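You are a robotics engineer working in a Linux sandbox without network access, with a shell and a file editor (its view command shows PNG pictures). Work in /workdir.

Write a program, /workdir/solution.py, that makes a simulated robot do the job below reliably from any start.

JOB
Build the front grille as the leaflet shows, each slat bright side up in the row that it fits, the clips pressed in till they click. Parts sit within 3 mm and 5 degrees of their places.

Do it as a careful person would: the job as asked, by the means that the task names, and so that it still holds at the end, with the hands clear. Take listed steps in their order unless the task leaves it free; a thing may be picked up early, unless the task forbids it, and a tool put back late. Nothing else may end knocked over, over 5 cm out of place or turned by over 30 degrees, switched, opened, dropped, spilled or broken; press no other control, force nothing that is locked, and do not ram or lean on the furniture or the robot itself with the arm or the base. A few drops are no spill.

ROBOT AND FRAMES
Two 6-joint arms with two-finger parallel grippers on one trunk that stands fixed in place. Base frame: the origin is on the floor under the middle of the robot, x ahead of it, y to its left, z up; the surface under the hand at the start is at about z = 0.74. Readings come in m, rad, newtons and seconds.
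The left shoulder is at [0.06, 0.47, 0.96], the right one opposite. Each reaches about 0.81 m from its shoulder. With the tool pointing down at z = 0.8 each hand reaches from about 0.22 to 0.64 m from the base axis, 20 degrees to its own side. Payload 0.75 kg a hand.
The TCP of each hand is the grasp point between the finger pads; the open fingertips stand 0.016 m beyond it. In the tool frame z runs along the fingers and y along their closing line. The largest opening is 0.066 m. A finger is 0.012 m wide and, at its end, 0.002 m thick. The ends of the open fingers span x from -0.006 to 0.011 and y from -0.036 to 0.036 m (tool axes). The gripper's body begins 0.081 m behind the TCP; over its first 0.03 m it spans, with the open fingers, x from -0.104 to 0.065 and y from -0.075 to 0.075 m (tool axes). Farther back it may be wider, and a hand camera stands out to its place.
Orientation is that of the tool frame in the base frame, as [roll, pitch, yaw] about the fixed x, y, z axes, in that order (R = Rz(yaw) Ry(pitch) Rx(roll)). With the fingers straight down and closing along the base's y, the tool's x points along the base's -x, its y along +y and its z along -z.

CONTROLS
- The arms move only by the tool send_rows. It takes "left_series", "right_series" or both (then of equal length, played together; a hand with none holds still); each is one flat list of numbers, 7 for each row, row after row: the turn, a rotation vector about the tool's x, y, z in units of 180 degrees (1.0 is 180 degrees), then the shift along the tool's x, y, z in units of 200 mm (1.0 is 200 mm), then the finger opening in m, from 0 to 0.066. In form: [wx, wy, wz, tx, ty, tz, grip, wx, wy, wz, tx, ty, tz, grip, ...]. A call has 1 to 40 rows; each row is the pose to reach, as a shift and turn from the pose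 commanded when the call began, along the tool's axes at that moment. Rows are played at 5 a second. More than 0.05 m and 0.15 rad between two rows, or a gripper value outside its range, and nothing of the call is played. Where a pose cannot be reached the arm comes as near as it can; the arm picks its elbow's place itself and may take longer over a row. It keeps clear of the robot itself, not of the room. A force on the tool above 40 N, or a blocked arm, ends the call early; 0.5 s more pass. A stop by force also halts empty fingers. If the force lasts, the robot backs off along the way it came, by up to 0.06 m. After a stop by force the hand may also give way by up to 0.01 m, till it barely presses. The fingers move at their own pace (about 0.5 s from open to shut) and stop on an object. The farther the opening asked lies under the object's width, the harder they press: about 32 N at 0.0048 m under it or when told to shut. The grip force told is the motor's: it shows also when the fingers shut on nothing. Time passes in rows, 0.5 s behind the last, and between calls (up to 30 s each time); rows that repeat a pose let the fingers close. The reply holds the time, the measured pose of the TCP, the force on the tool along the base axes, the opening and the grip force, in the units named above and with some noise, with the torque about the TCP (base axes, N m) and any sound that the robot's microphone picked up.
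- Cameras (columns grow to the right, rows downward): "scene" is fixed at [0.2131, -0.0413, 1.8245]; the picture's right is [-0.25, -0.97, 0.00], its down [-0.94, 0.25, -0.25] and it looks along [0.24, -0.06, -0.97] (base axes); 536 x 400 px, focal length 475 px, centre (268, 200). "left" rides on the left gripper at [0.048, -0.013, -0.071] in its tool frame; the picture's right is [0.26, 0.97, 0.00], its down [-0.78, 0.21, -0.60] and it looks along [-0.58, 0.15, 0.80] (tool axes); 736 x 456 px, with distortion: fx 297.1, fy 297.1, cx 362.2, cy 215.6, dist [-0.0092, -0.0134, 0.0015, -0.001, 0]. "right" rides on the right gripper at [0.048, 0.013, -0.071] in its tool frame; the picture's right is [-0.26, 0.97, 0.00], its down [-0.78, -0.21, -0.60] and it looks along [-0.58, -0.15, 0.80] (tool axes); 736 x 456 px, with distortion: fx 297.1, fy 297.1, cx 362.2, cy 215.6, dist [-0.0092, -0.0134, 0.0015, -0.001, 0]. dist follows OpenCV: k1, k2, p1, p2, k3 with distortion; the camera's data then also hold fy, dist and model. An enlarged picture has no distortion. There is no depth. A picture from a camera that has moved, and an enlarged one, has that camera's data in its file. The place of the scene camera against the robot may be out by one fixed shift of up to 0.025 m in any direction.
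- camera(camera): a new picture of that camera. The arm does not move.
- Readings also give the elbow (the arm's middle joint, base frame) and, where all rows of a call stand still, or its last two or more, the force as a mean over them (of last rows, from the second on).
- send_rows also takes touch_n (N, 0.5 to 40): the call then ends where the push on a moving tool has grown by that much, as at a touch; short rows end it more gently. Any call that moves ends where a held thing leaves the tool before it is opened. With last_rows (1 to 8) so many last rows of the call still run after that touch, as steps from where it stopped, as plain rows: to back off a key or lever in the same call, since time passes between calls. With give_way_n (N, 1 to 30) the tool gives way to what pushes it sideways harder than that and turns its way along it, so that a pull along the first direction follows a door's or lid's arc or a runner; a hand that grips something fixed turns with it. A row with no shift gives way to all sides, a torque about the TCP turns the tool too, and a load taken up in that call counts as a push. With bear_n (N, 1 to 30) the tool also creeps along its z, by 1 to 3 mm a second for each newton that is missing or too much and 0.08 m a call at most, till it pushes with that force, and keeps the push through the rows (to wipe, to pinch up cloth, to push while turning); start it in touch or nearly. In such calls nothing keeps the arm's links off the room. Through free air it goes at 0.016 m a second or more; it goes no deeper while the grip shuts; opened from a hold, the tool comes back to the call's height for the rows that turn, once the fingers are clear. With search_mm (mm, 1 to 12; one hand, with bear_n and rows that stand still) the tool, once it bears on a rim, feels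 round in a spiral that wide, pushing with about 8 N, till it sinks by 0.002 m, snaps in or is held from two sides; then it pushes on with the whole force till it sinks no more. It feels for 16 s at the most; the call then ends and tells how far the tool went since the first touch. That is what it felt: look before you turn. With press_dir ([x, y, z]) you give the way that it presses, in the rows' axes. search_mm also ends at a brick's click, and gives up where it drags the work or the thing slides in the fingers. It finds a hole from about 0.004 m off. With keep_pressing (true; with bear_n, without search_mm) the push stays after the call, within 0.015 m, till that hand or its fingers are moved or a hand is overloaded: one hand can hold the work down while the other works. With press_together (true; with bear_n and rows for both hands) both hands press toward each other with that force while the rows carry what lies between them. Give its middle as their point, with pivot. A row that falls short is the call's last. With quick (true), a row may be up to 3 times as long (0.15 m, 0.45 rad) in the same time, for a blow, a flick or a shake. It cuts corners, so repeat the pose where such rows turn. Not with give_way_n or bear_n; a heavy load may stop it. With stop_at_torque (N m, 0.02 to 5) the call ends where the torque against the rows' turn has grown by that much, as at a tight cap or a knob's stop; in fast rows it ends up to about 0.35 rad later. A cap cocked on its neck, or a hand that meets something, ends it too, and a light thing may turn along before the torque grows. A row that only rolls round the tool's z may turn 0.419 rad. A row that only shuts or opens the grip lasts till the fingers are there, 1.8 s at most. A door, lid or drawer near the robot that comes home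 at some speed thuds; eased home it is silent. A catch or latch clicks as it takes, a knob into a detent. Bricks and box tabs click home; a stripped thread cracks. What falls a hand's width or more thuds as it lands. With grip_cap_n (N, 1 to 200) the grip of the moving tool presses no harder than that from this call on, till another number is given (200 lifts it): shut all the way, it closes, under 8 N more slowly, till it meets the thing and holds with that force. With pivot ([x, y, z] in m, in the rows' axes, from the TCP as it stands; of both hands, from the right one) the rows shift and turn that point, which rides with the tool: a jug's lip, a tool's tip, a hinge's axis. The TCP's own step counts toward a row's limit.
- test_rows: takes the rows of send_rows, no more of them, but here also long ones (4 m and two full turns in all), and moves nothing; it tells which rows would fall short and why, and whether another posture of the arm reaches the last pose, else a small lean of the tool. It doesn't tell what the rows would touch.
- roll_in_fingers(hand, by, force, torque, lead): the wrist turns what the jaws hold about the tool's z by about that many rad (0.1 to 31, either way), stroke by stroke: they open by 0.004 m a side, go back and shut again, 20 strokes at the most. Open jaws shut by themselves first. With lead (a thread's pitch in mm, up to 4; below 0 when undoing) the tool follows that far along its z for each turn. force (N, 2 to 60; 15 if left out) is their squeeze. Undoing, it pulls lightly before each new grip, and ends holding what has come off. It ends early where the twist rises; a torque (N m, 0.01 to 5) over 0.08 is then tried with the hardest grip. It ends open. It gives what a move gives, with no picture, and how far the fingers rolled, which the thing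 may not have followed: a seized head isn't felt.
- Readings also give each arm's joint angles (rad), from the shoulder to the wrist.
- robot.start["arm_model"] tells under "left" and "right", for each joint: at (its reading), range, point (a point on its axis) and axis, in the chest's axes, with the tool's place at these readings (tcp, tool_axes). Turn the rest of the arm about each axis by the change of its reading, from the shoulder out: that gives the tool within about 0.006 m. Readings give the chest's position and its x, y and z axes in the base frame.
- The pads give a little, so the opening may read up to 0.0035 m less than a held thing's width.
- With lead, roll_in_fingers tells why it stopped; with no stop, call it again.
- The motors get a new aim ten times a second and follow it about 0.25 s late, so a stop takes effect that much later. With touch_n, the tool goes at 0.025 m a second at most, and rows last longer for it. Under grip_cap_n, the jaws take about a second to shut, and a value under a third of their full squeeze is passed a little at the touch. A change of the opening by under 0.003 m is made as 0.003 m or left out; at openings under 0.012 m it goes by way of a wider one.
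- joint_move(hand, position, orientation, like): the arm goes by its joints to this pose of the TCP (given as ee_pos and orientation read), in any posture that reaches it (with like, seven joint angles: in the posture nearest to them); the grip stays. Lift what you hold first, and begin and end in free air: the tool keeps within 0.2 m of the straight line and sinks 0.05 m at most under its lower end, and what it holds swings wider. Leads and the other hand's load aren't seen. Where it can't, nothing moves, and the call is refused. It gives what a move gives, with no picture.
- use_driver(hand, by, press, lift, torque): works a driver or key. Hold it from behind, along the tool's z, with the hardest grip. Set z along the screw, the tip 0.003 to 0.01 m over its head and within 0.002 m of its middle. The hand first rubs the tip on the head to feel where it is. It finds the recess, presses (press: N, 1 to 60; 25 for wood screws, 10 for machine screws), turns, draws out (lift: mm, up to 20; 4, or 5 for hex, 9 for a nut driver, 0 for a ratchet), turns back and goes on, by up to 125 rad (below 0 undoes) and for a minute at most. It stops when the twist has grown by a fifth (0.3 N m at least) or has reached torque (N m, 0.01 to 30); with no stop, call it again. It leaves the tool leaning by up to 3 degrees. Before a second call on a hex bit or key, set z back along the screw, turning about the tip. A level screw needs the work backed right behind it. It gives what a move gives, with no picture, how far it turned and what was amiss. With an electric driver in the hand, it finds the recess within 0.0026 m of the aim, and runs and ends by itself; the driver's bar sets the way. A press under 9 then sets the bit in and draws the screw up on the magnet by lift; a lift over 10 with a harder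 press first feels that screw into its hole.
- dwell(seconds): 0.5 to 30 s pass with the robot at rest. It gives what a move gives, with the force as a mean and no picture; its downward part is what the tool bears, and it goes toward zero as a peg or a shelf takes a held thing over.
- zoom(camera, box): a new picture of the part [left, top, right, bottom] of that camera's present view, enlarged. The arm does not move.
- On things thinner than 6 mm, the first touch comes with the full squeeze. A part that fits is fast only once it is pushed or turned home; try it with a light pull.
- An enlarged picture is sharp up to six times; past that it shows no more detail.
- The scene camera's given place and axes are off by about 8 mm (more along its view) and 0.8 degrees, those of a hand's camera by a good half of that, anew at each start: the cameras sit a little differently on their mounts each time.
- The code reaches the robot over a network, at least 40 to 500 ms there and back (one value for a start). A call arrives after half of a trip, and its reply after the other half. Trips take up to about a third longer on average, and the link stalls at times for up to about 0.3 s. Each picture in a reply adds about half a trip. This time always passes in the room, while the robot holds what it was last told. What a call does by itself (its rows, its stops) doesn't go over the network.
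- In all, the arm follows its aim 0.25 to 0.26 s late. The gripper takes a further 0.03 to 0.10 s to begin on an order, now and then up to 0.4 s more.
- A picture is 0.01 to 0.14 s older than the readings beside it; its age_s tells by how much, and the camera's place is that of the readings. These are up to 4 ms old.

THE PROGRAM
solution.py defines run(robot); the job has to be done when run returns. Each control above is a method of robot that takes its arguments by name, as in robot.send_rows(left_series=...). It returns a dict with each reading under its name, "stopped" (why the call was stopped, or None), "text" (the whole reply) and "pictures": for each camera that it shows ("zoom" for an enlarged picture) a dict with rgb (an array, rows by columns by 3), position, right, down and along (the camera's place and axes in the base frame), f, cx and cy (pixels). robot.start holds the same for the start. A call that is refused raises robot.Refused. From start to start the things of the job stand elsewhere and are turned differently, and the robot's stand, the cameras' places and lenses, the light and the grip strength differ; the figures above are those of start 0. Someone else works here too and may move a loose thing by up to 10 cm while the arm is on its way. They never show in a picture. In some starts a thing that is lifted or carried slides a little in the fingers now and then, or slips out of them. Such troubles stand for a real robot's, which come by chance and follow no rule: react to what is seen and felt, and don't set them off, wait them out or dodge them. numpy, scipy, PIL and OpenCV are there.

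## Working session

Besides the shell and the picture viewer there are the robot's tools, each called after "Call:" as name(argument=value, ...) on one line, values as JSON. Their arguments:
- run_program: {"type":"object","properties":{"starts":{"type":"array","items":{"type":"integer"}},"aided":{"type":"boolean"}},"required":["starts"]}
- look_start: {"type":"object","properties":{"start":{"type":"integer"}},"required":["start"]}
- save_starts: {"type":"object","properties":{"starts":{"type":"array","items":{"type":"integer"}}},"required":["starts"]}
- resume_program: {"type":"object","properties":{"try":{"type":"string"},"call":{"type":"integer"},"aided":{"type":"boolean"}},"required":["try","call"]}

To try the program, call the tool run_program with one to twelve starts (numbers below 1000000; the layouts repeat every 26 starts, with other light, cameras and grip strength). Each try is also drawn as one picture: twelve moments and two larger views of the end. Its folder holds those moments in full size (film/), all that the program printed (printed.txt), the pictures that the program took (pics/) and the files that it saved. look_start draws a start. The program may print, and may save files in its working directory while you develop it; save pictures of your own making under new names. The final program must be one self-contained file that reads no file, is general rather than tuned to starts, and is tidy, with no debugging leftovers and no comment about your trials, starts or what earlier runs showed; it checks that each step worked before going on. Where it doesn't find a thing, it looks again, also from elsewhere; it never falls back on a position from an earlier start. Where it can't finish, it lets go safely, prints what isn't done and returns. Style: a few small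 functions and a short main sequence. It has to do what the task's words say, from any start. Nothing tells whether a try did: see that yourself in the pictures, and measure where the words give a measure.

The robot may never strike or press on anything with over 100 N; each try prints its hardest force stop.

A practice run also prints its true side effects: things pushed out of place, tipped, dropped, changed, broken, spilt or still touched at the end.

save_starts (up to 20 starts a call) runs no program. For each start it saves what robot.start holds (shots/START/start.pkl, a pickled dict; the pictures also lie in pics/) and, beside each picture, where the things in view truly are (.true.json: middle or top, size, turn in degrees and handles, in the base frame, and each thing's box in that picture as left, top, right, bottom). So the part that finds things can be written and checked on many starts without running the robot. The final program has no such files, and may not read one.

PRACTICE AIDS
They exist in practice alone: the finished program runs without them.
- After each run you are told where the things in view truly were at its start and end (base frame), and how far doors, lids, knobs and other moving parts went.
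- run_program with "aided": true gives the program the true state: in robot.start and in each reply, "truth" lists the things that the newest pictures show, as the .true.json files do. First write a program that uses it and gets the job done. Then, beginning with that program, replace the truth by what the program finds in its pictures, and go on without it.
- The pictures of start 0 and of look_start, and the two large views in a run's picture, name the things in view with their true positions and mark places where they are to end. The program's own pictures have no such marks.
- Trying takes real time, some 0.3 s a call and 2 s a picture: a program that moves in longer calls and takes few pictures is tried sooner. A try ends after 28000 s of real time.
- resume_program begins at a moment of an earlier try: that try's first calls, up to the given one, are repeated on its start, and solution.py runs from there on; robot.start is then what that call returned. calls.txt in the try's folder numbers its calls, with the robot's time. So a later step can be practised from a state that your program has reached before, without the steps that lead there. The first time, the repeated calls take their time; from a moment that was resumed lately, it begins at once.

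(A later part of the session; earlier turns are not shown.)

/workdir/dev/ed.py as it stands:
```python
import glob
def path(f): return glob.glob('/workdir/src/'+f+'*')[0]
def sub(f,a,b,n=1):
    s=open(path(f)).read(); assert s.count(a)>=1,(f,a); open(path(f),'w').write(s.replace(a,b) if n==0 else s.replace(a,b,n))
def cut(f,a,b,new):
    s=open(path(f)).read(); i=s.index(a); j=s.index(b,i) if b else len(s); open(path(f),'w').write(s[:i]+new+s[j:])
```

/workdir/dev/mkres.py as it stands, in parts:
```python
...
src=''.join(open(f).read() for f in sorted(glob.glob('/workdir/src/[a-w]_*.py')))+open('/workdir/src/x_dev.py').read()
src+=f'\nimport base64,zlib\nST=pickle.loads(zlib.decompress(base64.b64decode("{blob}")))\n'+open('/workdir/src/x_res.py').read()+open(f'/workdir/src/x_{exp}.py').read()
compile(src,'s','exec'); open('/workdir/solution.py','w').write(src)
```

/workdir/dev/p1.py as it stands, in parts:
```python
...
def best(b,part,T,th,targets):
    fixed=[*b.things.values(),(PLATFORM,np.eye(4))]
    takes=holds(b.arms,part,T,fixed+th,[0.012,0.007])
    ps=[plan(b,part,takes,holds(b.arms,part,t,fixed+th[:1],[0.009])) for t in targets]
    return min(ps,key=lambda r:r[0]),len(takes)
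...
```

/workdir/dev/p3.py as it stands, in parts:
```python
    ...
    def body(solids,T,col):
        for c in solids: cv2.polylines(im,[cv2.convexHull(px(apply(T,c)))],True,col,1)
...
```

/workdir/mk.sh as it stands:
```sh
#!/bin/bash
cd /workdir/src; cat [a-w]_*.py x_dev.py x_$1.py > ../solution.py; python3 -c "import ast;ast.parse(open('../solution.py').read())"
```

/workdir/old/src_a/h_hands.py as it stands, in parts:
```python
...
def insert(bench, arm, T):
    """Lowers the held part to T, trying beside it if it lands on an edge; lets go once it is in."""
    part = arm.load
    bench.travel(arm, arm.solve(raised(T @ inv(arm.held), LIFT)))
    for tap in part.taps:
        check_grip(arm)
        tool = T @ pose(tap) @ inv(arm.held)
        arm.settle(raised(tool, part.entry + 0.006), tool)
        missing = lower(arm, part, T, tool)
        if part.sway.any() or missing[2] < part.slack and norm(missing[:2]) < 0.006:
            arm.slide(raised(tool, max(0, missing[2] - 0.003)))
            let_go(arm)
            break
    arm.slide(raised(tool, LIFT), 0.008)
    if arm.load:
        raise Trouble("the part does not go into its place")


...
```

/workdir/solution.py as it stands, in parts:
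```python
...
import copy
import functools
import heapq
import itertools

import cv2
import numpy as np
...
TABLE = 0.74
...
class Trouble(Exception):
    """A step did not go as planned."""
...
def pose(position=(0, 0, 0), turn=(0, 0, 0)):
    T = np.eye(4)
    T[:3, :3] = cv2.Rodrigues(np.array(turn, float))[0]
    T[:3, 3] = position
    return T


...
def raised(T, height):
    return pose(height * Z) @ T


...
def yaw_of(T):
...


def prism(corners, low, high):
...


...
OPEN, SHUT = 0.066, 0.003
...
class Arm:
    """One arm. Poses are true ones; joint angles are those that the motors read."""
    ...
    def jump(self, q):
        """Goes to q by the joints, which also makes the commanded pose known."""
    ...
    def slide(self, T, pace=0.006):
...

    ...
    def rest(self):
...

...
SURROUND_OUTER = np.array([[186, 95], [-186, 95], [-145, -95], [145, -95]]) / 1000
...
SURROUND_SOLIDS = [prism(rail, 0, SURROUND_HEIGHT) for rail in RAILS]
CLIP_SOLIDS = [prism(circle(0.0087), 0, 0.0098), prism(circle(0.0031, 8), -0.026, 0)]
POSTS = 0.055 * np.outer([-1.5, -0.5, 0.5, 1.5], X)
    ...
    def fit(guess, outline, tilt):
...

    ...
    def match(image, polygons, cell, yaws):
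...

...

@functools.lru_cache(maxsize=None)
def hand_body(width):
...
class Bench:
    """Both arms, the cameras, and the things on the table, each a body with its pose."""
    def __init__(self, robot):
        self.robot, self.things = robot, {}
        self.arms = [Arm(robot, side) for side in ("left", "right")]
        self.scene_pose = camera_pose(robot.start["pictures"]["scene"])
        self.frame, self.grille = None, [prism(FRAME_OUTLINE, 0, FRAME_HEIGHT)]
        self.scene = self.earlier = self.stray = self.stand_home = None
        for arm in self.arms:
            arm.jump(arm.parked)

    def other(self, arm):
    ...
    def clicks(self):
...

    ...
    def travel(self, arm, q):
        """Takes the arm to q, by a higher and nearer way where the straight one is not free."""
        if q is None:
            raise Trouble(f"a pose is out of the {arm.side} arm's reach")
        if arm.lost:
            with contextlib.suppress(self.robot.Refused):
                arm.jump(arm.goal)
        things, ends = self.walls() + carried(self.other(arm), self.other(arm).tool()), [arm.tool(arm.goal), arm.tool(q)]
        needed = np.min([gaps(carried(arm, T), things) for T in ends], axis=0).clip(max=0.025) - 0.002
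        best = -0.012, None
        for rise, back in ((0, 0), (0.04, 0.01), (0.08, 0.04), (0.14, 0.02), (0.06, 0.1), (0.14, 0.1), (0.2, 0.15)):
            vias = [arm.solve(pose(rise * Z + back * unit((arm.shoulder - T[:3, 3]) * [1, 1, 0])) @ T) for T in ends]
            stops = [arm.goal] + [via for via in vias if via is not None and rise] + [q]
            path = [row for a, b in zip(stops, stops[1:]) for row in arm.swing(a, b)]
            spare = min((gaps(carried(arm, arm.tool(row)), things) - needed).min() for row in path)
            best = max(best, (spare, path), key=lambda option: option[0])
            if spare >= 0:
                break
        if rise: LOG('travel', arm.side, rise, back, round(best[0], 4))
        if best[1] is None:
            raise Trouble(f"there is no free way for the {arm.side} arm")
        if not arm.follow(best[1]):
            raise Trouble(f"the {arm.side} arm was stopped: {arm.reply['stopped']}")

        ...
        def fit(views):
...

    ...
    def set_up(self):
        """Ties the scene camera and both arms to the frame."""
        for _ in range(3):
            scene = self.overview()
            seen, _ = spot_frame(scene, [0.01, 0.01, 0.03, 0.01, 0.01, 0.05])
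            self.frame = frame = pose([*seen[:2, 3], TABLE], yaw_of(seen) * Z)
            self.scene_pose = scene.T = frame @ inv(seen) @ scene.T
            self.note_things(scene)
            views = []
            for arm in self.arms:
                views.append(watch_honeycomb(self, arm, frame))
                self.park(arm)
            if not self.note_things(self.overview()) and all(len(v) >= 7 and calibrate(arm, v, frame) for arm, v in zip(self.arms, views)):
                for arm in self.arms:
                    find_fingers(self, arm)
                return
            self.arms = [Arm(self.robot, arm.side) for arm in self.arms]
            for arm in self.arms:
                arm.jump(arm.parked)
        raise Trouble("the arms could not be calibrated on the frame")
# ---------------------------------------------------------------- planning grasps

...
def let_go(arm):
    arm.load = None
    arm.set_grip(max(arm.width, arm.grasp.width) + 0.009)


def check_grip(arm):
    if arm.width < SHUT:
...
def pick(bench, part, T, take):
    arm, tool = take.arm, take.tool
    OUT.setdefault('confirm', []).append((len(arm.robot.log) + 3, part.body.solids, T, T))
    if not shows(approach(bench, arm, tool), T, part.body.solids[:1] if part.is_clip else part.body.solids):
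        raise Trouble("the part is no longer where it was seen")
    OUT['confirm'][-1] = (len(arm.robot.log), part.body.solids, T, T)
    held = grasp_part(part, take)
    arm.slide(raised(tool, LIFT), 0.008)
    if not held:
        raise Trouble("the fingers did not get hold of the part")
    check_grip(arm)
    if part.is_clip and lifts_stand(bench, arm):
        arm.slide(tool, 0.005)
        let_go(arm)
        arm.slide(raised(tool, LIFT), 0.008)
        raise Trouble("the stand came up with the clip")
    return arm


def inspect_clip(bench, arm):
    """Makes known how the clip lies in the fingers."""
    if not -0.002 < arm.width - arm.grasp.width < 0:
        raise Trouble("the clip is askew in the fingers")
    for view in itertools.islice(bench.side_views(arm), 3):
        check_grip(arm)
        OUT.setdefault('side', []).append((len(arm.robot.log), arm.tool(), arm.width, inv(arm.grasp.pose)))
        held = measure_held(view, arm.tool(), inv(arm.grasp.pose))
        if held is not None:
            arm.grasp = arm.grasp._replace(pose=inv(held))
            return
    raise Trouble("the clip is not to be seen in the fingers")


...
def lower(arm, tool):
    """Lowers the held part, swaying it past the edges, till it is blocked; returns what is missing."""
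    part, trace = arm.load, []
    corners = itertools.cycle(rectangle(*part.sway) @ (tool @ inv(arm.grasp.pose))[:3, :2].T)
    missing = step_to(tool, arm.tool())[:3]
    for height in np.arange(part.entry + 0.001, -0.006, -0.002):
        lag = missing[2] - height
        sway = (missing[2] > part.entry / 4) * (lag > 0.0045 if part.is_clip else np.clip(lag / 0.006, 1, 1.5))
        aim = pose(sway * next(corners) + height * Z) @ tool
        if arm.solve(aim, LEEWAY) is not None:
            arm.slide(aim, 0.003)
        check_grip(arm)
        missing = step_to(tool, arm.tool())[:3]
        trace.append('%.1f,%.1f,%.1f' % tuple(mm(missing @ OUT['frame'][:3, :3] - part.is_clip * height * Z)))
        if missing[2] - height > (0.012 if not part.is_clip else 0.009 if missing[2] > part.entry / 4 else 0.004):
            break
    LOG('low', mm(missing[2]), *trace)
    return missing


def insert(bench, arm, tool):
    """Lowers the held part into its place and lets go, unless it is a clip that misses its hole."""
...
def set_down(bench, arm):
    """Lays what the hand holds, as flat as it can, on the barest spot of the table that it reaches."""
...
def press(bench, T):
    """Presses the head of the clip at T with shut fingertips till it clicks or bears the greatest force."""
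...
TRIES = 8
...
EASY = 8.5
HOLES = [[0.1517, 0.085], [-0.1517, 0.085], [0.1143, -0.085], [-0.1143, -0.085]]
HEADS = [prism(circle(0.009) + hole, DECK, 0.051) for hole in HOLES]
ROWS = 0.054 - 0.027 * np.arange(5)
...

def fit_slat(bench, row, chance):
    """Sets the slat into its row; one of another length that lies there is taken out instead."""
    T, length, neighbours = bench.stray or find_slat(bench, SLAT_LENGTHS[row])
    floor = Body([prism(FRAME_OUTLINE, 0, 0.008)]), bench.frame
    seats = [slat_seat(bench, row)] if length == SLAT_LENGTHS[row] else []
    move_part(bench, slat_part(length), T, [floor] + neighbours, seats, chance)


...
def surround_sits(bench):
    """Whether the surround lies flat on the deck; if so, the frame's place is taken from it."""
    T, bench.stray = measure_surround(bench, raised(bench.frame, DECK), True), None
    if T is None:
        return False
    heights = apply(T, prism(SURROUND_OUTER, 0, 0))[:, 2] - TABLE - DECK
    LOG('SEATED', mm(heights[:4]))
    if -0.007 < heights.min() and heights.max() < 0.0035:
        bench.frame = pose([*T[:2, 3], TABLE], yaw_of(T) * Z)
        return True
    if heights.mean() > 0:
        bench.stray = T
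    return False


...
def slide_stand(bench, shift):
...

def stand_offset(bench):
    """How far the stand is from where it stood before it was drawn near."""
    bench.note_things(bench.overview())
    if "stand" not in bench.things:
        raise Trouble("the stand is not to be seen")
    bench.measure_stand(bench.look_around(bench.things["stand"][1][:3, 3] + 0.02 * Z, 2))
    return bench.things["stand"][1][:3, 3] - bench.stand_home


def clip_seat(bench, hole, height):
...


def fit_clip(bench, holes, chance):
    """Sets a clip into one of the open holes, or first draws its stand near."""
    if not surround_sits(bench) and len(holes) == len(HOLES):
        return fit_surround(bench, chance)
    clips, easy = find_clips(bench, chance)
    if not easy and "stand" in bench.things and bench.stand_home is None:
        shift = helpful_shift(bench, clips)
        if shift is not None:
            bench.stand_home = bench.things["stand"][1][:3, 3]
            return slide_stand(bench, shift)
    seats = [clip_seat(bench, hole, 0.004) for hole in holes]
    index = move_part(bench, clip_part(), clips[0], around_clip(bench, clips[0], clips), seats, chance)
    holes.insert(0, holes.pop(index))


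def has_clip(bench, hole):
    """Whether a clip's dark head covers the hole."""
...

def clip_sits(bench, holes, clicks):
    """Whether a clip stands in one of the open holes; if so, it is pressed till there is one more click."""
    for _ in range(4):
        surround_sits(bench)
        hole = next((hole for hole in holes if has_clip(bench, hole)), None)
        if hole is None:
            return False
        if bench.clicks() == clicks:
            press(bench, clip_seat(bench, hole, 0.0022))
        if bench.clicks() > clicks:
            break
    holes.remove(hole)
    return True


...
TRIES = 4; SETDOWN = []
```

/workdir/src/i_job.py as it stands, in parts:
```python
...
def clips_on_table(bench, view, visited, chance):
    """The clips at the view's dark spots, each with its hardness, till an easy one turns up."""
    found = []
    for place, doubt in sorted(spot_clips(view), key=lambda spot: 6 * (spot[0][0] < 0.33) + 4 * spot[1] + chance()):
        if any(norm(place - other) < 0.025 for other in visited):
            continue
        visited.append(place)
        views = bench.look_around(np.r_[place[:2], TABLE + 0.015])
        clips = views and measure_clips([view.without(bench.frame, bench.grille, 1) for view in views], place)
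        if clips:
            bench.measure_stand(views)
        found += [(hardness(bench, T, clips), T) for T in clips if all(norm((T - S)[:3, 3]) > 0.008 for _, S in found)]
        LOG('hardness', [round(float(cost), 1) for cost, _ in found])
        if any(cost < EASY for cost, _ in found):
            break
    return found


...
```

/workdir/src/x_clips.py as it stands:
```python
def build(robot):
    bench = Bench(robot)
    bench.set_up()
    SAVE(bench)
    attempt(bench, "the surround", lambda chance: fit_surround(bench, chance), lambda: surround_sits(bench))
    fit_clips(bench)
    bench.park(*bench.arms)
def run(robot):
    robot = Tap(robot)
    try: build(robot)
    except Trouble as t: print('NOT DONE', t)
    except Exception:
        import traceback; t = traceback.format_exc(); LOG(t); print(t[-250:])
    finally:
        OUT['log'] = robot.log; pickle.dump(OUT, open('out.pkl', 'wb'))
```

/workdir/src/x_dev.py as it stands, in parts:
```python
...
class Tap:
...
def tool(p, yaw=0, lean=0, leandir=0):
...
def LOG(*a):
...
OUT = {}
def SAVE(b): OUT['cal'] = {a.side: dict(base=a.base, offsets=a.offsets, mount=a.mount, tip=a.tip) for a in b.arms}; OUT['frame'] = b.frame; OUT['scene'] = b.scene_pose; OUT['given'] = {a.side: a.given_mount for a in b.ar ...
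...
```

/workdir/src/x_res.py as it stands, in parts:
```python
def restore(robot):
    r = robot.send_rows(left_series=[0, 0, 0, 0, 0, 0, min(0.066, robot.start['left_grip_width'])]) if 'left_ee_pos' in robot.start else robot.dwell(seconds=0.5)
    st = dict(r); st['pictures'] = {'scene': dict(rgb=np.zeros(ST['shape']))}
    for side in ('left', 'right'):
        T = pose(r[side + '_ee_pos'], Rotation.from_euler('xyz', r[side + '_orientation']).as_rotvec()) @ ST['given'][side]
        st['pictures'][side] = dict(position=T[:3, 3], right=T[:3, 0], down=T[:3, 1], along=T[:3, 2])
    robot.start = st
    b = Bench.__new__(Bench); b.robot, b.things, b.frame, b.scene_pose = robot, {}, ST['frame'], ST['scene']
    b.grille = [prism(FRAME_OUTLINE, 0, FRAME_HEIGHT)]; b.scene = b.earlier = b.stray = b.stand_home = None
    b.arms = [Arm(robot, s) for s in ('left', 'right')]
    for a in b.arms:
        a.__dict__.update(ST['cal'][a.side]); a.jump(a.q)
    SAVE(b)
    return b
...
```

View /workdir/tmp/m.png

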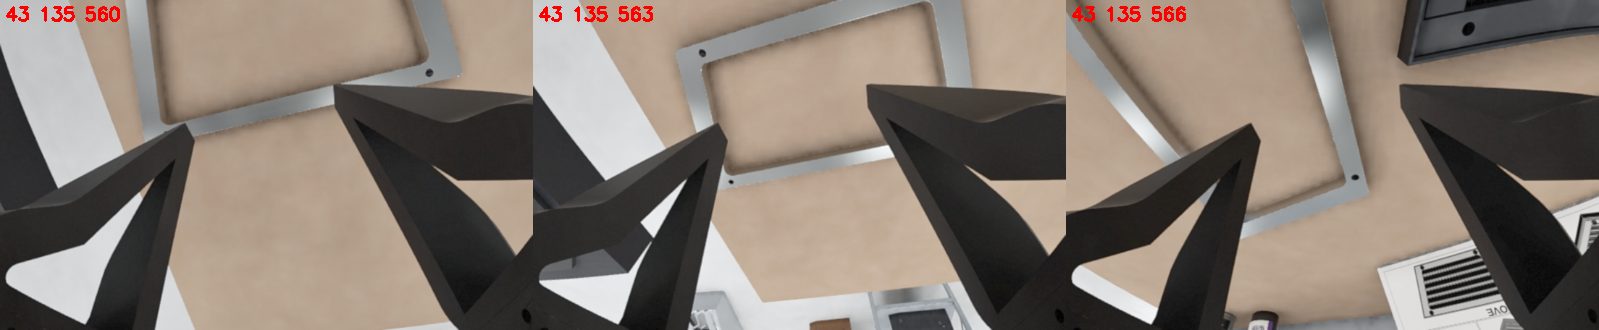

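```bash
cd /workdir && python3 - <<'E'
import sys; sys.path.insert(0,'dev')
from ed import *
sub('a','import itertools\n','import itertools\nfrom functools import lru_cache, partial\n')
sub('a','import functools\n','')
sub('f','@functools.lru_cache','@lru_cache'); sub('g','@functools.lru_cache','@lru_cache')
sub('f','''        self.scene = self.earlier = self.stray = self.stand_home = None
        for arm in self.arms:
            arm.jump(arm.parked)
''','''        self.scene = self.earlier = self.stray = self.stand_home = None
        self.holes, self.earlier_clicks = list(HOLES), 0
''')
sub('f','''        """Ties the scene camera and both arms to the frame."""
        for _ in range(3):
''','''        """Ties the scene camera and both arms to the frame; tells whether that worked."""
        for _ in range(3):
            self.arms = [Arm(self.robot, arm.side) for arm in self.arms]
            for arm in self.arms:
                arm.jump(arm.parked)
''')
sub('f','''                return
            self.arms = [Arm(self.robot, arm.side) for arm in self.arms]
            for arm in self.arms:
                arm.jump(arm.parked)
        raise Trouble("the arms could not be calibrated on the frame")''','''                SAVE(self)
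                return True
        return False''')
sub('i','HOLES = [[0.1517, 0.085], [-0.1517, 0.085], [0.1143, -0.085], [-0.1143, -0.085]]\n','')
sub('e','CLIP_SOLIDS =','HOLES = [[0.1517, 0.085], [-0.1517, 0.085], [0.1143, -0.085], [-0.1143, -0.085]]\nCLIP_SOLIDS =')
sub('i','''        bench.frame = pose([*T[:2, 3], TABLE], yaw_of(T) * Z)
''','''        bench.frame = pose([*T[:2, 3], TABLE], yaw_of(T) * Z)
        bench.grille[1:] = [prism(SURROUND_OUTER, 0, 0.04), *HEADS]
''')
sub('i','''def stand_offset(''','''def return_stand(bench, _):
    slide_stand(bench, -stand_offset(bench))


def stand_is_home(bench):
    return norm(stand_offset(bench)) < 0.02


def stand_offset(''')
sub('i','def fit_clip(bench, holes, chance):','def fit_clip(bench, chance):')
sub('i','len(holes) == len(HOLES)','len(bench.holes) == len(HOLES)')
sub('i','0.004) for hole in holes]','0.004) for hole in bench.holes]')
sub('i','    holes.insert(0, holes.pop(index))','    bench.holes.insert(0, bench.holes.pop(index))')
cut('i','def clip_sits(',None,'''def clip_sits(bench):
    """Whether a clip stands in one of the open holes; if so, it is pressed till there is one more click."""
    for _ in range(4):
        surround_sits(bench)
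        hole = next((hole for hole in bench.holes if has_clip(bench, hole)), None)
        if hole is None:
            return False
        if bench.clicks() == bench.earlier_clicks:
            press(bench, clip_seat(bench, hole, 0.0022))
        if bench.clicks() > bench.earlier_clicks:
            break
    else:
        print("Not done: a clip stands in its hole but has not clicked")
    bench.holes.remove(hole)
    return True


# ---------------------------------------------------------------- the main sequence

def tried(bench, action, *arguments):
    """The action's result; None if it ran into trouble, was refused, or had too little in view for a fit."""
    try:
        return action(bench, *arguments)
    except (Trouble, bench.robot.Refused, ValueError, IndexError) as trouble:
        LOG('TROUBLE', trouble, '' if isinstance(trouble, Trouble) else 'Error ' + __import__('traceback').format_exc())
        print("Setback:", trouble)


def free_hand(bench, arm):
    """Raises the hand if it is low, and lays down what it still holds; tells that it is free."""
    arm.rest()
    if arm.tool()[2, 3] < TABLE + 0.06:
        arm.slide(raised(arm.tool(), 0.05), 0.008)
    if arm.load and arm.width > SHUT:
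        set_down(bench, arm)
    arm.load = None
    return True


def attempt(bench, work, check):
    """Repeats a step, with more and more chance in its plan, till it is seen to be done."""
    rng = np.random.default_rng(0)
    bench.earlier, bench.stray, bench.earlier_clicks = None, None, bench.clicks()
    for count in range(TRIES):
        LOG('=====', NAME(bench, work), count)
        if not any(arm.load for arm in bench.arms):
            tried(bench, work, partial(rng.uniform, 0, 3 * count))
        for arm in bench.arms:
            tried(bench, free_hand, arm) or tried(bench, free_hand, arm)
        if not any(arm.load for arm in bench.arms) and tried(bench, check):
            return True
    return False


def steps():
    """Each step's name, its work and its check, in the leaflet's order."""
    slats = [(f"slat {row + 1}", partial(fit_slat, row=row), partial(slat_sits, row=row)) for row in range(5)]
    clips = [(f"clip {count + 1}", fit_clip, clip_sits) for count in range(4)]
    return [*slats, ("the surround", fit_surround, surround_sits), *clips]


def run(robot):
    bench, left = Bench(robot), steps()
    if tried(bench, Bench.set_up):
        while left and attempt(bench, *left[0][1:]):
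            left.pop(0)
    for name, _, _ in left:
        print("Not done:", name)
    if bench.stand_home is not None and not attempt(bench, return_stand, stand_is_home):
        print("Not done: putting the clip stand back")
    tried(bench, Bench.park, *bench.arms)
''')
sub('i','def fit_slat(bench, row, chance):','def fit_slat(bench, chance, row):')
sub('i','''    arm.load = None
    return True


def attempt''','''    arm.load = None


def attempt''')
sub('i','; tells that it is free."""','."""')
sub('i','''            tried(bench, free_hand, arm) or tried(bench, free_hand, arm)
''','''            tried(bench, free_hand, arm)
''')
sub('h','''    OUT.setdefault('confirm', []).append((len(arm.robot.log) + 3, part.body.solids, T, T))
''','')
sub('h','''    OUT['confirm'][-1] = (len(arm.robot.log), part.body.solids, T, T)
''','')
sub('h','''        OUT.setdefault('side', []).append((len(arm.robot.log), arm.tool(), arm.width, inv(arm.grasp.pose)))
''','')
sub('h','    part, trace = arm.load, []\n','    part = arm.load\n    trace = []\n')
sub('f',"        if rise: LOG('travel', arm.side, rise, back, round(best[0], 4))\n","")
E
cat >> src/x_dev.py <<'E'
def NAME(b, work):
    if hasattr(work, 'keywords'): return 'slat %d' % (work.keywords['row'] + 1)
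    return {'fit_surround': 'the surround', 'return_stand': 'the stand'}.get(work.__name__, 'clip %d' % (5 - len(b.holes)))
E
cat > src/x_full.py <<'E'
_run = run
def run(robot):
    robot = Tap(robot)
    try: _run(robot)
    except Exception:
        import traceback; t = traceback.format_exc(); LOG(t); print(t[-250:])
    finally:
        OUT['log'] = robot.log; pickle.dump(OUT, open('out.pkl', 'wb'))
E
( echo '_steps = steps
def steps(): return _steps()[5:]'; cat src/x_full.py ) > src/x_clips.py
python3 - <<'E'
s=open('/workdir/src/x_res.py').read()
s=s.replace("b.scene = b.earlier = b.stray = b.stand_home = None","b.scene = b.earlier = b.stray = b.stand_home = None; b.holes, b.earlier_clicks = list(HOLES), 0")
open('/workdir/src/x_res.py','w').write(s)
E
cat > dev/final.py <<'E'
# builds the final solution.py: the source without the development log
import glob,re,ast,builtins,sys
parts=[open(f).read().strip('\n') for f in sorted(glob.glob('/workdir/src/[a-w]_*.py'))]
lines=[l for l in '\n\n\n'.join(parts).split('\n') if not re.match(r'\s*(LOG\(|SAVE\(|trace = \[\]|trace\.append)',l)]
src='\n'.join(lines)+'\n'; tree=ast.parse(src)
assert not re.search(r'\b(LOG|SAVE|OUT|mm|truth|pickle|open)\(|\bOUT\b',src)
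loads={n.id for n in ast.walk(tree) if isinstance(n,ast.Name) and isinstance(n.ctx,ast.Load)}|{n.attr for n in ast.walk(tree) if isinstance(n,ast.Attribute) and isinstance(n.ctx,ast.Load)}
defs={n.name for n in ast.walk(tree) if isinstance(n,(ast.FunctionDef,ast.ClassDef))}
stores={n.id for n in ast.walk(tree) if isinstance(n,ast.Name) and isinstance(n.ctx,ast.Store)}|{a.arg for n in ast.walk(tree) if isinstance(n,ast.arguments) for a in n.args+n.kwonlyargs+[x for x in (n.vararg,n.kwarg) if x]}
attrs={n.attr for n in ast.walk(tree) if isinstance(n,ast.Attribute) and isinstance(n.ctx,ast.Store)}
imports={(a.asname or a.name) for n in ast.walk(tree) if isinstance(n,(ast.Import,ast.ImportFrom)) for a in n.names}
print('unused:',sorted((defs|stores|imports|attrs)-loads-{'_','run','__init__'}))
names={n.id for n in ast.walk(tree) if isinstance(n,ast.Name)}
print('undefined:',sorted(names-defs-stores-imports-set(dir(builtins))-{h.name for h in ast.walk(tree) if isinstance(h,ast.ExceptHandler)}))
for f in ast.walk(tree):
    if isinstance(f,ast.FunctionDef):
        l={n.id for n in ast.walk(f) if isinstance(n,ast.Name) and isinstance(n.ctx,ast.Load)}
        s={n.id for n in ast.walk(f) if isinstance(n,ast.Name) and isinstance(n.ctx,ast.Store)}|{a.arg for a in f.args.args}
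        if s-l-{'_','self'}: print('local unused',f.name,s-l-{'_','self'})
print(len(lines),'lines;',sum(len(l)>120 for l in lines),'over 120')
open(sys.argv[1] if sys.argv[1:] else '/workdir/solution.py','w').write(src)
E
python3 dev/final.py tmp/final.py
```

```text
unused: ['doubt']
undefined: []
local unused clips_on_table {'doubt'}
1832 lines; 23 over 120
```

```bash
cd /workdir && sed -i 's/for place, doubt in sorted/for place, _ in sorted/' src/i_job.py && ./mk.sh full && python3 -c "import solution" && cp -r src old/src_057
```

```text
(no output)
```

Call:
run_program(starts=[1014,1015,1016,1017,1018,1019,1020,1021,1022])

```text
start 1014: the program ran to its end; ended at 1891 s after 816 calls; force stops 0; side effects: none; picture: runs/057_start1014/film.png
truly, at the start (base frame, m): grille frame middle [0.389, -0.149, 0.755], turned 94.0 degrees; shortest grille slat middle [0.495, 0.14, 0.76], turned 6.0 degrees; short grille slat middle [0.482, 0.259, 0.76], turned 6.0 degrees; medium grille slat middle [0.5, 0.1, 0.76], turned 6.0 degrees; long grille slat middle [0.491, 0.18, 0.76], turned 6.0 degrees; longest grille slat middle [0.486, 0.22, 0.76], turned 6.0 degrees; grille surround middle [0.455, -0.505, 0.747], turned -176.0 degrees; push clip middle [0.567, 0.02, 0.747], turned -119.0 degrees; push clip middle [0.57, -0.123, 0.766], turned -90.0 degrees; push clip middle [0.57, -0.195, 0.752], turned 171.0 degrees; push clip middle [0.646, -0.17, 0.747], turned -7.0 degrees; clip stand middle [0.57, -0.15, 0.757], turned -90.0 degrees; slat rest middle [0.491, 0.18, 0.746], turned 6.0 degrees
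truly, at the end (base frame, m): grille frame middle [0.386, -0.151, 0.755], turned 94.0 degrees; shortest grille slat middle [0.44, -0.148, 0.756], turned -86.0 degrees; short grille slat middle [0.414, -0.149, 0.756], turned 94.0 degrees; medium grille slat middle [0.386, -0.15, 0.756], turned -86.0 degrees; long grille slat middle [0.359, -0.152, 0.756], turned -87.0 degrees; longest grille slat middle [0.332, -0.154, 0.756], turned -86.0 degrees; grille surround middle [0.386, -0.151, 0.772], turned 94.0 degrees; push clip middle [0.464, -0.032, 0.771], turned -162.0 degrees; push clip middle [0.292, -0.005, 0.771], turned -47.0 degrees; push clip middle [0.478, -0.26, 0.771], turned -102.0 degrees; push clip middle [0.311, -0.308, 0.771], turned 49.0 degrees

start 1015: the program ran to its end; ended at 8 s after 6 calls; force stops 0; side effects: none; picture: runs/057_start1015/film.png
truly, at the start (base frame, m): grille frame middle [0.411, -0.13, 0.755], turned -92.0 degrees; shortest grille slat middle [0.44, 0.135, 0.76], turned 0.0 degrees; short grille slat middle [0.456, 0.309, 0.748], turned -174.0 degrees; medium grille slat middle [0.44, 0.095, 0.76], turned 0.0 degrees; long grille slat middle [0.44, 0.175, 0.76], turned 0.0 degrees; longest grille slat middle [0.44, 0.215, 0.76], turned 0.0 degrees; grille surround middle [0.466, -0.547, 0.747], turned -94.0 degrees; push clip middle [0.565, 0.005, 0.766], turned -89.0 degrees; push clip middle [0.569, -0.068, 0.752], turned 176.0 degrees; push clip middle [0.566, -0.105, 0.766], turned -89.0 degrees; push clip middle [0.637, -0.249, 0.747], turned 51.0 degrees; clip stand middle [0.566, -0.077, 0.757], turned -89.0 degrees; slat rest middle [0.44, 0.175, 0.746], turned 0.0 degrees
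truly, at the end (base frame, m): grille frame middle [0.411, -0.13, 0.755], turned -92.0 degrees; shortest grille slat middle [0.44, 0.135, 0.76], turned 0.0 degrees; short grille slat middle [0.456, 0.309, 0.748], turned -174.0 degrees; medium grille slat middle [0.44, 0.095, 0.76], turned 0.0 degrees; long grille slat middle [0.44, 0.175, 0.76], turned 0.0 degrees; longest grille slat middle [0.44, 0.215, 0.76], turned 0.0 degrees; grille surround middle [0.466, -0.547, 0.747], turned -94.0 degrees; push clip middle [0.565, 0.005, 0.766], turned -89.0 degrees; push clip middle [0.569, -0.068, 0.752], turned 176.0 degrees; push clip middle [0.637, -0.249, 0.747], turned 51.0 degrees
Setback: the left hand cannot look at the frame
Not done: slat 1
Not done: slat 2
Not done: slat 3
Not done: slat 4
Not done: slat 5
Not done: the surround
Not done: clip 1
Not done: clip 2
Not done: clip 3
Not done: clip 4

start 1016: the program ran to its end; ended at 7 s after 6 calls; force stops 0; side effects: none; picture: runs/057_start1016/film.png
truly, at the start (base frame, m): grille frame middle [0.398, -0.108, 0.755], turned -90.0 degrees; shortest grille slat middle [0.514, 0.183, 0.76], turned -1.0 degrees; short grille slat middle [0.464, 0.359, 0.748], turned -174.0 degrees; medium grille slat middle [0.484, 0.13, 0.76], turned -1.0 degrees; long grille slat middle [0.486, 0.21, 0.76], turned -1.0 degrees; longest grille slat middle [0.487, 0.25, 0.76], turned -1.0 degrees; grille surround middle [0.439, -0.549, 0.747], turned 125.0 degrees; push clip middle [0.575, 0.109, 0.747], turned -71.0 degrees; push clip middle [0.548, 0.001, 0.766], turned -89.0 degrees; push clip middle [0.549, -0.054, 0.766], turned -89.0 degrees; push clip middle [0.549, -0.109, 0.766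], turned -89.0 degrees; clip stand middle [0.548, -0.027, 0.757], turned -89.0 degrees
truly, at the end (base frame, m): grille frame middle [0.398, -0.108, 0.755], turned -90.0 degrees; shortest grille slat middle [0.514, 0.183, 0.76], turned -1.0 degrees; short grille slat middle [0.464, 0.359, 0.748], turned -174.0 degrees; medium grille slat middle [0.484, 0.13, 0.76], turned -1.0 degrees; long grille slat middle [0.486, 0.21, 0.76], turned -1.0 degrees; longest grille slat middle [0.487, 0.25, 0.76], turned -1.0 degrees; grille surround middle [0.439, -0.549, 0.747], turned 125.0 degrees; push clip middle [0.575, 0.109, 0.747], turned -71.0 degrees; push clip middle [0.548, 0.001, 0.766], turned -89.0 degrees; push clip middle [0.549, -0.054, 0.766], turned -89.0 degrees; push clip middle [0.549, -0.109, 0.766], turned -89.0 degrees
Setback: the left hand cannot look at the frame
Not done: slat 1
Not done: slat 2
Not done: slat 3
Not done: slat 4
Not done: slat 5
Not done: the surround
Not done: clip 1
Not done: clip 2
Not done: clip 3
Not done: clip 4

start 1017: the program ran to its end; ended at 3126 s after 1521 calls; force stops 0; side effects: none; picture: runs/057_start1017/film.png
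truly, at the start (base frame, m): grille frame middle [0.438, -0.104, 0.755], turned -99.0 degrees; shortest grille slat middle [0.49, 0.185, 0.76], turned 0.0 degrees; short grille slat middle [0.489, 0.404, 0.748], turned 26.0 degrees; medium grille slat middle [0.49, 0.145, 0.76], turned 0.0 degrees; long grille slat middle [0.49, 0.225, 0.76], turned 0.0 degrees; longest grille slat middle [0.49, 0.265, 0.76], turned 0.0 degrees; grille surround middle [0.575, -0.546, 0.747], turned -11.0 degrees; push clip middle [0.64, 0.028, 0.747], turned -10.0 degrees; push clip middle [0.617, -0.162, 0.766], turned -82.0 degrees; push clip middle [0.598, -0.204, 0.75], turned -129.0 degrees; push clip middle [0.616, -0.273, 0.752], turned 54.0 degrees; slat rest middle [0.49, 0.225, 0.746], turned 0.0 degrees; clip stand middle [0.621, -0.189, 0.757], turned -82.0 degrees
truly, at the end (base frame, m): grille frame middle [0.441, -0.101, 0.755], turned -99.0 degrees; shortest grille slat middle [0.388, -0.093, 0.756], turned -99.0 degrees; short grille slat middle [0.415, -0.097, 0.756], turned 81.0 degrees; medium grille slat middle [0.441, -0.102, 0.756], turned -99.0 degrees; long grille slat middle [0.468, -0.105, 0.756], turned -99.0 degrees; longest grille slat middle [0.494, -0.111, 0.756], turned 81.0 degrees; grille surround middle [0.441, -0.102, 0.772], turned -99.0 degrees; push clip middle [0.654, 0.009, 0.747], turned -79.0 degrees; push clip middle [0.501, -0.265, 0.771], turned -88.0 degrees; push clip middle [0.376, 0.025, 0.771], turned -168.0 degrees; push clip middle [0.55, 0.034, 0.771], turned -179.0 degrees
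Setback: the stand came up with the clip
Setback: the stand came up with the clip
Setback: the fingers did not get hold of the part
Setback: the fingers did not get hold of the part
Setback: the fingers did not get hold of the part
Setback: the part lies where no hand can take it
Setback: the part lies where no hand can take it
Setback: the part lies where no hand can take it
Setback: the part lies where no hand can take it
Setback: the part lies where no hand can take it
Not done: clip 4

start 1018: the program ran to its end; ended at 2487 s after 1047 calls; force stops 0; side effects: none; picture: runs/057_start1018/film.png
truly, at the start (base frame, m): grille frame middle [0.392, -0.135, 0.755], turned -89.0 degrees; shortest grille slat middle [0.443, 0.145, 0.76], turned -4.0 degrees; short grille slat middle [0.527, 0.285, 0.748], turned 160.0 degrees; medium grille slat middle [0.44, 0.105, 0.76], turned -4.0 degrees; long grille slat middle [0.446, 0.185, 0.76], turned -4.0 degrees; longest grille slat middle [0.449, 0.225, 0.76], turned -4.0 degrees; grille surround middle [0.517, -0.565, 0.747], turned -147.0 degrees; push clip middle [0.622, 0.029, 0.747], turned 145.0 degrees; push clip middle [0.583, -0.112, 0.752], turned 171.0 degrees; push clip middle [0.569, -0.145, 0.766], turned -108.0 degrees; push clip middle [0.591, -0.262, 0.747], turned 133.0 degrees; slat rest middle [0.446, 0.185, 0.746], turned -4.0 degrees; clip stand middle [0.577, -0.119, 0.757], turned -108.0 degrees
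truly, at the end (base frame, m): grille frame middle [0.391, -0.137, 0.755], turned -88.0 degrees; shortest grille slat middle [0.337, -0.138, 0.756], turned -88.0 degrees; short grille slat middle [0.364, -0.137, 0.756], turned 92.0 degrees; medium grille slat middle [0.391, -0.136, 0.756], turned -88.0 degrees; long grille slat middle [0.418, -0.135, 0.756], turned -88.0 degrees; longest grille slat middle [0.445, -0.135, 0.756], turned 92.0 degrees; grille surround middle [0.391, -0.137, 0.772], turned -88.0 degrees; push clip middle [0.669, -0.007, 0.747], turned -126.0 degrees; push clip middle [0.471, 0.018, 0.771], turned -26.0 degrees; push clip middle [0.303, -0.025, 0.771], turned -76.0 degrees; push clip middle [0.481, -0.285, 0.771], turned 101.0 degrees
Setback: there is no free way for the left arm
Setback: the part slipped out of the fingers
Setback: the part slipped out of the fingers
Setback: the part lies where no hand can take it
Setback: the part lies where no hand can take it
Setback: the part lies where no hand can take it
Setback: the part lies where no hand can take it
Setback: the part lies where no hand can take it
Setback: the part lies where no hand can take it
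Setback: the part lies where no hand can take it
Not done: clip 4

start 1019: the program ran to its end; ended at 1783 s after 904 calls; force stops 0; side effects: none; picture: runs/057_start1019/film.png
truly, at the start (base frame, m): grille frame middle [0.425, -0.113, 0.755], turned -94.0 degrees; shortest grille slat middle [0.416, 0.201, 0.76], turned -9.0 degrees; short grille slat middle [0.434, 0.32, 0.76], turned -9.0 degrees; medium grille slat middle [0.41, 0.161, 0.76], turned -9.0 degrees; long grille slat middle [0.422, 0.241, 0.76], turned -9.0 degrees; longest grille slat middle [0.428, 0.28, 0.76], turned -9.0 degrees; grille surround middle [0.499, -0.449, 0.747], turned 180.0 degrees; push clip middle [0.614, -0.02, 0.766], turned -90.0 degrees; push clip middle [0.614, -0.075, 0.766], turned -90.0 degrees; push clip middle [0.615, -0.13, 0.766], turned -90.0 degrees; push clip middle [0.579, -0.262, 0.747], turned 1.0 degrees; slat rest middle [0.422, 0.241, 0.746], turned -9.0 degrees; clip stand middle [0.614, -0.103, 0.757], turned -90.0 degrees
truly, at the end (base frame, m): grille frame middle [0.424, -0.11, 0.755], turned -95.0 degrees; shortest grille slat middle [0.369, -0.105, 0.756], turned 85.0 degrees; short grille slat middle [0.396, -0.107, 0.756], turned 86.0 degrees; medium grille slat middle [0.423, -0.109, 0.756], turned -94.0 degrees; long grille slat middle [0.45, -0.113, 0.756], turned 86.0 degrees; longest grille slat middle [0.477, -0.115, 0.756], turned 86.0 degrees; grille surround middle [0.424, -0.11, 0.772], turned -95.0 degrees; push clip middle [0.52, 0.035, 0.771], turned -63.0 degrees; push clip middle [0.348, 0.011, 0.771], turned -61.0 degrees; push clip middle [0.496, -0.268, 0.771], turned -93.0 degrees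; push clip middle [0.33, -0.217, 0.771], turned -76.0 degrees
Setback: the part slipped out of the fingers

start 1020: the program ran to its end; ended at 2299 s after 1000 calls; force stops 0; side effects: none; picture: runs/057_start1020/film.png
truly, at the start (base frame, m): grille frame middle [0.446, -0.086, 0.755], turned -85.0 degrees; shortest grille slat middle [0.414, 0.229, 0.76], turned -4.0 degrees; short grille slat middle [0.422, 0.349, 0.76], turned -4.0 degrees; medium grille slat middle [0.411, 0.189, 0.76], turned -4.0 degrees; long grille slat middle [0.417, 0.269, 0.76], turned -4.0 degrees; longest grille slat middle [0.42, 0.309, 0.76], turned -4.0 degrees; grille surround middle [0.485, -0.438, 0.747], turned 178.0 degrees; push clip middle [0.604, 0.002, 0.749], turned -23.0 degrees; push clip middle [0.62, -0.073, 0.766], turned -90.0 degrees; push clip middle [0.585, -0.238, 0.747], turned 178.0 degrees; push clip middle [0.623, -0.264, 0.747], turned 164.0 degrees; slat rest middle [0.417, 0.269, 0.746], turned -4.0 degrees; clip stand middle [0.62, -0.1, 0.757], turned -90.0 degrees
truly, at the end (base frame, m): grille frame middle [0.447, -0.087, 0.755], turned -84.0 degrees; shortest grille slat middle [0.393, -0.092, 0.756], turned 96.0 degrees; short grille slat middle [0.42, -0.09, 0.756], turned 95.0 degrees; medium grille slat middle [0.446, -0.087, 0.756], turned 96.0 degrees; long grille slat middle [0.473, -0.084, 0.756], turned 96.0 degrees; longest grille slat middle [0.5, -0.082, 0.756], turned 96.0 degrees; grille surround middle [0.447, -0.087, 0.772], turned -85.0 degrees; push clip middle [0.546, -0.23, 0.771], turned -99.0 degrees; push clip middle [0.351, 0.018, 0.771], turned -36.0 degrees; push clip middle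 [0.373, -0.209, 0.771], turned -170.0 degrees; push clip middle [0.517, 0.072, 0.771], turned 50.0 degrees

start 1021: the program ran to its end; ended at 1614 s after 822 calls; force stops 0; side effects: none; picture: runs/057_start1021/film.png
truly, at the start (base frame, m): grille frame middle [0.445, -0.113, 0.755], turned -91.0 degrees; shortest grille slat middle [0.491, 0.236, 0.76], turned 11.0 degrees; short grille slat middle [0.449, 0.445, 0.755], turned -31.0 degrees; medium grille slat middle [0.499, 0.197, 0.76], turned 11.0 degrees; long grille slat middle [0.483, 0.275, 0.76], turned 11.0 degrees; longest grille slat middle [0.475, 0.315, 0.76], turned 11.0 degrees; grille surround middle [0.593, -0.46, 0.747], turned -170.0 degrees; push clip middle [0.618, 0.06, 0.747], turned -29.0 degrees; push clip middle [0.631, -0.098, 0.766], turned -75.0 degrees; push clip middle [0.645, -0.152, 0.766], turned -75.0 degrees; push clip middle [0.659, -0.205, 0.766], turned -75.0 degrees; slat rest middle [0.483, 0.275, 0.746], turned 11.0 degrees
truly, at the end (base frame, m): grille frame middle [0.448, -0.117, 0.755], turned -91.0 degrees; shortest grille slat middle [0.393, -0.115, 0.756], turned -91.0 degrees; short grille slat middle [0.42, -0.116, 0.756], turned 89.0 degrees; medium grille slat middle [0.447, -0.116, 0.756], turned -91.0 degrees; long grille slat middle [0.474, -0.118, 0.756], turned 89.0 degrees; longest grille slat middle [0.501, -0.118, 0.756], turned 89.0 degrees; grille surround middle [0.448, -0.117, 0.772], turned -91.0 degrees; push clip middle [0.535, 0.034, 0.771], turned 102.0 degrees; push clip middle [0.53, -0.27, 0.771], turned -81.0 degrees; push clip middle [0.365, -0.001, 0.771], turned -49.0 degrees; push clip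 middle [0.361, -0.23, 0.771], turned -48.0 degrees
Setback: the stand came up with the clip

start 1022: the program ran to its end; ended at 1846 s after 857 calls; force stops 0; side effects: none; picture: runs/057_start1022/film.png
truly, at the start (base frame, m): grille frame middle [0.417, -0.087, 0.755], turned -84.0 degrees; shortest grille slat middle [0.522, 0.175, 0.76], turned 178.0 degrees; short grille slat middle [0.47, 0.396, 0.748], turned -27.0 degrees; medium grille slat middle [0.441, 0.151, 0.76], turned -1.0 degrees; long grille slat middle [0.442, 0.231, 0.76], turned -1.0 degrees; longest grille slat middle [0.442, 0.271, 0.76], turned -1.0 degrees; grille surround middle [0.648, -0.423, 0.747], turned 0.0 degrees; push clip middle [0.576, 0.012, 0.747], turned -93.0 degrees; push clip middle [0.636, -0.114, 0.752], turned -70.0 degrees; push clip middle [0.637, -0.136, 0.752], turned -18.0 degrees; push clip middle [0.625, -0.21, 0.752], turned 63.0 degrees; slat rest middle [0.442, 0.231, 0.746], turned -1.0 degrees
truly, at the end (base frame, m): grille frame middle [0.421, -0.095, 0.755], turned -83.0 degrees; shortest grille slat middle [0.367, -0.101, 0.756], turned 97.0 degrees; short grille slat middle [0.394, -0.098, 0.756], turned -83.0 degrees; medium grille slat middle [0.421, -0.096, 0.756], turned -83.0 degrees; long grille slat middle [0.447, -0.091, 0.756], turned 97.0 degrees; longest grille slat middle [0.474, -0.088, 0.756], turned 97.0 degrees; grille surround middle [0.421, -0.095, 0.772], turned -83.0 degrees; push clip middle [0.322, 0.007, 0.771], turned 15.0 degrees; push clip middle [0.351, -0.219, 0.771], turned -58.0 degrees; push clip middle [0.525, -0.235, 0.771], turned -164.0 degrees; push clip middle [0.486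, 0.066, 0.771], turned 177.0 degrees
Setback: the fingers did not get hold of the part
```

```bash
cd /workdir && python3 dev/sm.py 57 | grep -v '^ *$'
```

```text
1014 0 | s1@90 p10/0 p6/0 | s2@143 p12/0 p8/0 | s3@195 p13/0 p5/0 | s4@246 p19/1 p18/1 p6/0 | s5@308 p19/1 p17/1 p5/0 | S@370 p0/0 p0/0 | c1@419 p8/0 p0/0 click | c2@511 p9/0 p3/0 click | c3@594 p23/1 p10/1 p1/0 click | c4@696 p33/2 p17/2 p9/1 p1/0 click
1015 1 FRAME MOVED T(the left hand cannot look at the fram)
    cannot look at the frame
Not done: slat 1
Not done: slat 2
Not done: slat 3
Not done: slat 4
Not done: slat 5
Not done: the surround
Not done: clip 1
Not done: clip 2
Not done: clip 3
Not done: clip 4
1016 2 T(the left hand cannot look at the fram)
    cannot look at the frame
Not done: slat 1
Not done: slat 2
Not done: slat 3
Not done: slat 4
Not done: slat 5
Not done: the surround
Not done: clip 1
Not done: clip 2
Not done: clip 3
Not done: clip 4
1017 3 | s1@88 p19/1 p17/1 p6/0 | s2@151 p19/1 p17/1 p5/0 | s3@224 p15/0 p14/1 p3/0 | s4@293 p11/0 p15/1 p8/0 | s5@360 p8/0 p17/1 p8/0 | S@433 p1/0 p1/0 | c1@477 p9/0 T(the stand came up with the clip) | c1'@542 p27/0 p4/0 click | c2@628 p9/0 T(the stand came up with the clip) | c2'@684 p10/0 p1/0 click | c3@783 p15/1 p11/1 p1/0 click | c4@900 SHIFT(-2.0 None [0.0]
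) p60/0 T(the fingers did not get hold of the p) | c4'@983 SHIFT(-2.0 None [0.0]
) p59/0 T(the fingers did not get hold of the p) | c4''@1065 SHIFT(-2.0 None [0.0]
) p90/1 T(the fingers did not get hold of the p) | c4'''@1152 SHIFT(-2.0 None [0.0]
) T(the part lies where no hand can take) | c4''''@1226 SHIFT(-2.0 None [0.0]
) T(the part lies where no hand can take) | c4'''''@1299 SHIFT(-2.0 None [0.0]
) T(the part lies where no hand can take) | c4''''''@1371 SHIFT(-2.0 None [0.0]
) T(the part lies where no hand can take) | c4'''''''@1445 SHIFT(-2.0 None [0.0]
) T(the part lies where no hand can take)
     part lies where no hand can take it
Setback: the part lies where no hand can take it
Setback: the part lies where no hand can take it
Setback: the part lies where no hand can take it
Not done: clip 4
1018 4 | s1@89 p19/1 p18/1 p7/0 | s2@152 p13/0 p4/0 | s3@204 p13/0 p5/0 T(there is no free way for the left arm) | s3'@239 p13/0 p6/0 | s4@290 p19/0 STOP(the held thing left the tool; th) T(the part slipped out of the fingers) | s4'@322 p22/1 p17/1 p8/0 | s5@384 p9/0 p3/0 | S@435 p0/0 p0/0 | c1@479 p6/0 p0/0 click | c2@561 p28/1 p9/1 p0/0 click | c3@669 p14/0 p5/0 click | c4@766 SHIFT(-2.0 None [0.0]
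) p32/1 STOP(the held thing left the tool; th) T(the part slipped out of the fingers) | c4'@815 SHIFT(-2.0 None [0.0]
) T(the part lies where no hand can take) | c4''@848 SHIFT(-2.0 None [0.0]
) T(the part lies where no hand can take) | c4'''@881 SHIFT(-2.0 None [0.0]
) T(the part lies where no hand can take) | c4''''@914 SHIFT(-2.0 None [0.0]
) T(the part lies where no hand can take) | c4'''''@947 SHIFT(-2.0 None [0.0]
) T(the part lies where no hand can take) | c4''''''@980 SHIFT(-2.0 None [0.0]
) T(the part lies where no hand can take) | c4'''''''@1013 SHIFT(-2.0 None [0.0]
) T(the part lies where no hand can take)
     part lies where no hand can take it
Setback: the part lies where no hand can take it
Setback: the part lies where no hand can take it
Setback: the part lies where no hand can take it
Not done: clip 4
1019 5 | s1@89 p19/1 p17/1 p18/2 p8/1 p0/0 | s2@179 p19/1 p17/1 p18/2 p8/1 p1/0 | s3@268 p13/0 p6/0 | s4@320 p9/0 p7/0 | s5@371 p7/0 p4/0 | S@474 p0/0 STOP(the held thing left the tool; th) T(the part slipped out of the fingers) | S'@505 p0/0 p0/0 | c1@549 p12/0 p1/0 click | c2@636 p9/0 p1/0 click | c3@722 p20/0 p3/0 click | c4@822 p8/0 p4/0 click
    Setback: the part slipped out of the fingers
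1020 6 | s1@89 p14/0 p7/0 | s2@141 p12/0 p8/0 | s3@192 p9/0 p3/0 | s4@253 p7/0 p4/0 | s5@309 p6/0 p4/0 | S@360 p0/0 p0/0 | c1@414 p12/0 p1/0 p2/0 click | c2@523 p16/1 p12/1 p0/0 click | c3@644 p34/1 p15/1 p23/2 p15/1 p6/0 click | c4@799 SHIFT(2.8 [ 0. 100.] 3.3 ) | c4'@857 p28/1 p8/1 p0/0 click | S@960
1021 7 | s1@88 p19/1 p17/1 p6/0 | s2@151 p19/1 p18/1 p6/0 | s3@218 p13/0 p7/0 | s4@270 p10/0 p6/0 | s5@321 p9/0 p5/0 | S@373 p0/0 p0/0 | c1@422 p11/0 T(the stand came up with the clip) | c1'@481 p13/0 p1/0 click | c2@570 p13/0 p1/0 click | c3@653 p11/0 p1/0 click | c4@738 p9/0 p4/0 click
    Setback: the stand came up with the clip
1022 8 | s1@89 p10/0 p7/0 | s2@141 p9/0 p5/0 | s3@192 p14/0 p5/0 | s4@242 p6/0 T(the fingers did not get hold of the p) | s4'@274 p8/0 p4/0 | s5@325 p7/0 p3/0 | S@376 p1/0 p1/0 | c1@430 p15/0 p5/0 click | c2@520 p8/0 p1/0 click | c3@604 SHIFT(16.0 None 16.6 [ -30) p38/1 p16/1 p7/0 click | c4@747 SHIFT(10.6 None 10.7 [ -30) p36/0 p3/0 click
    Setback: the fingers did not get hold of the part
```

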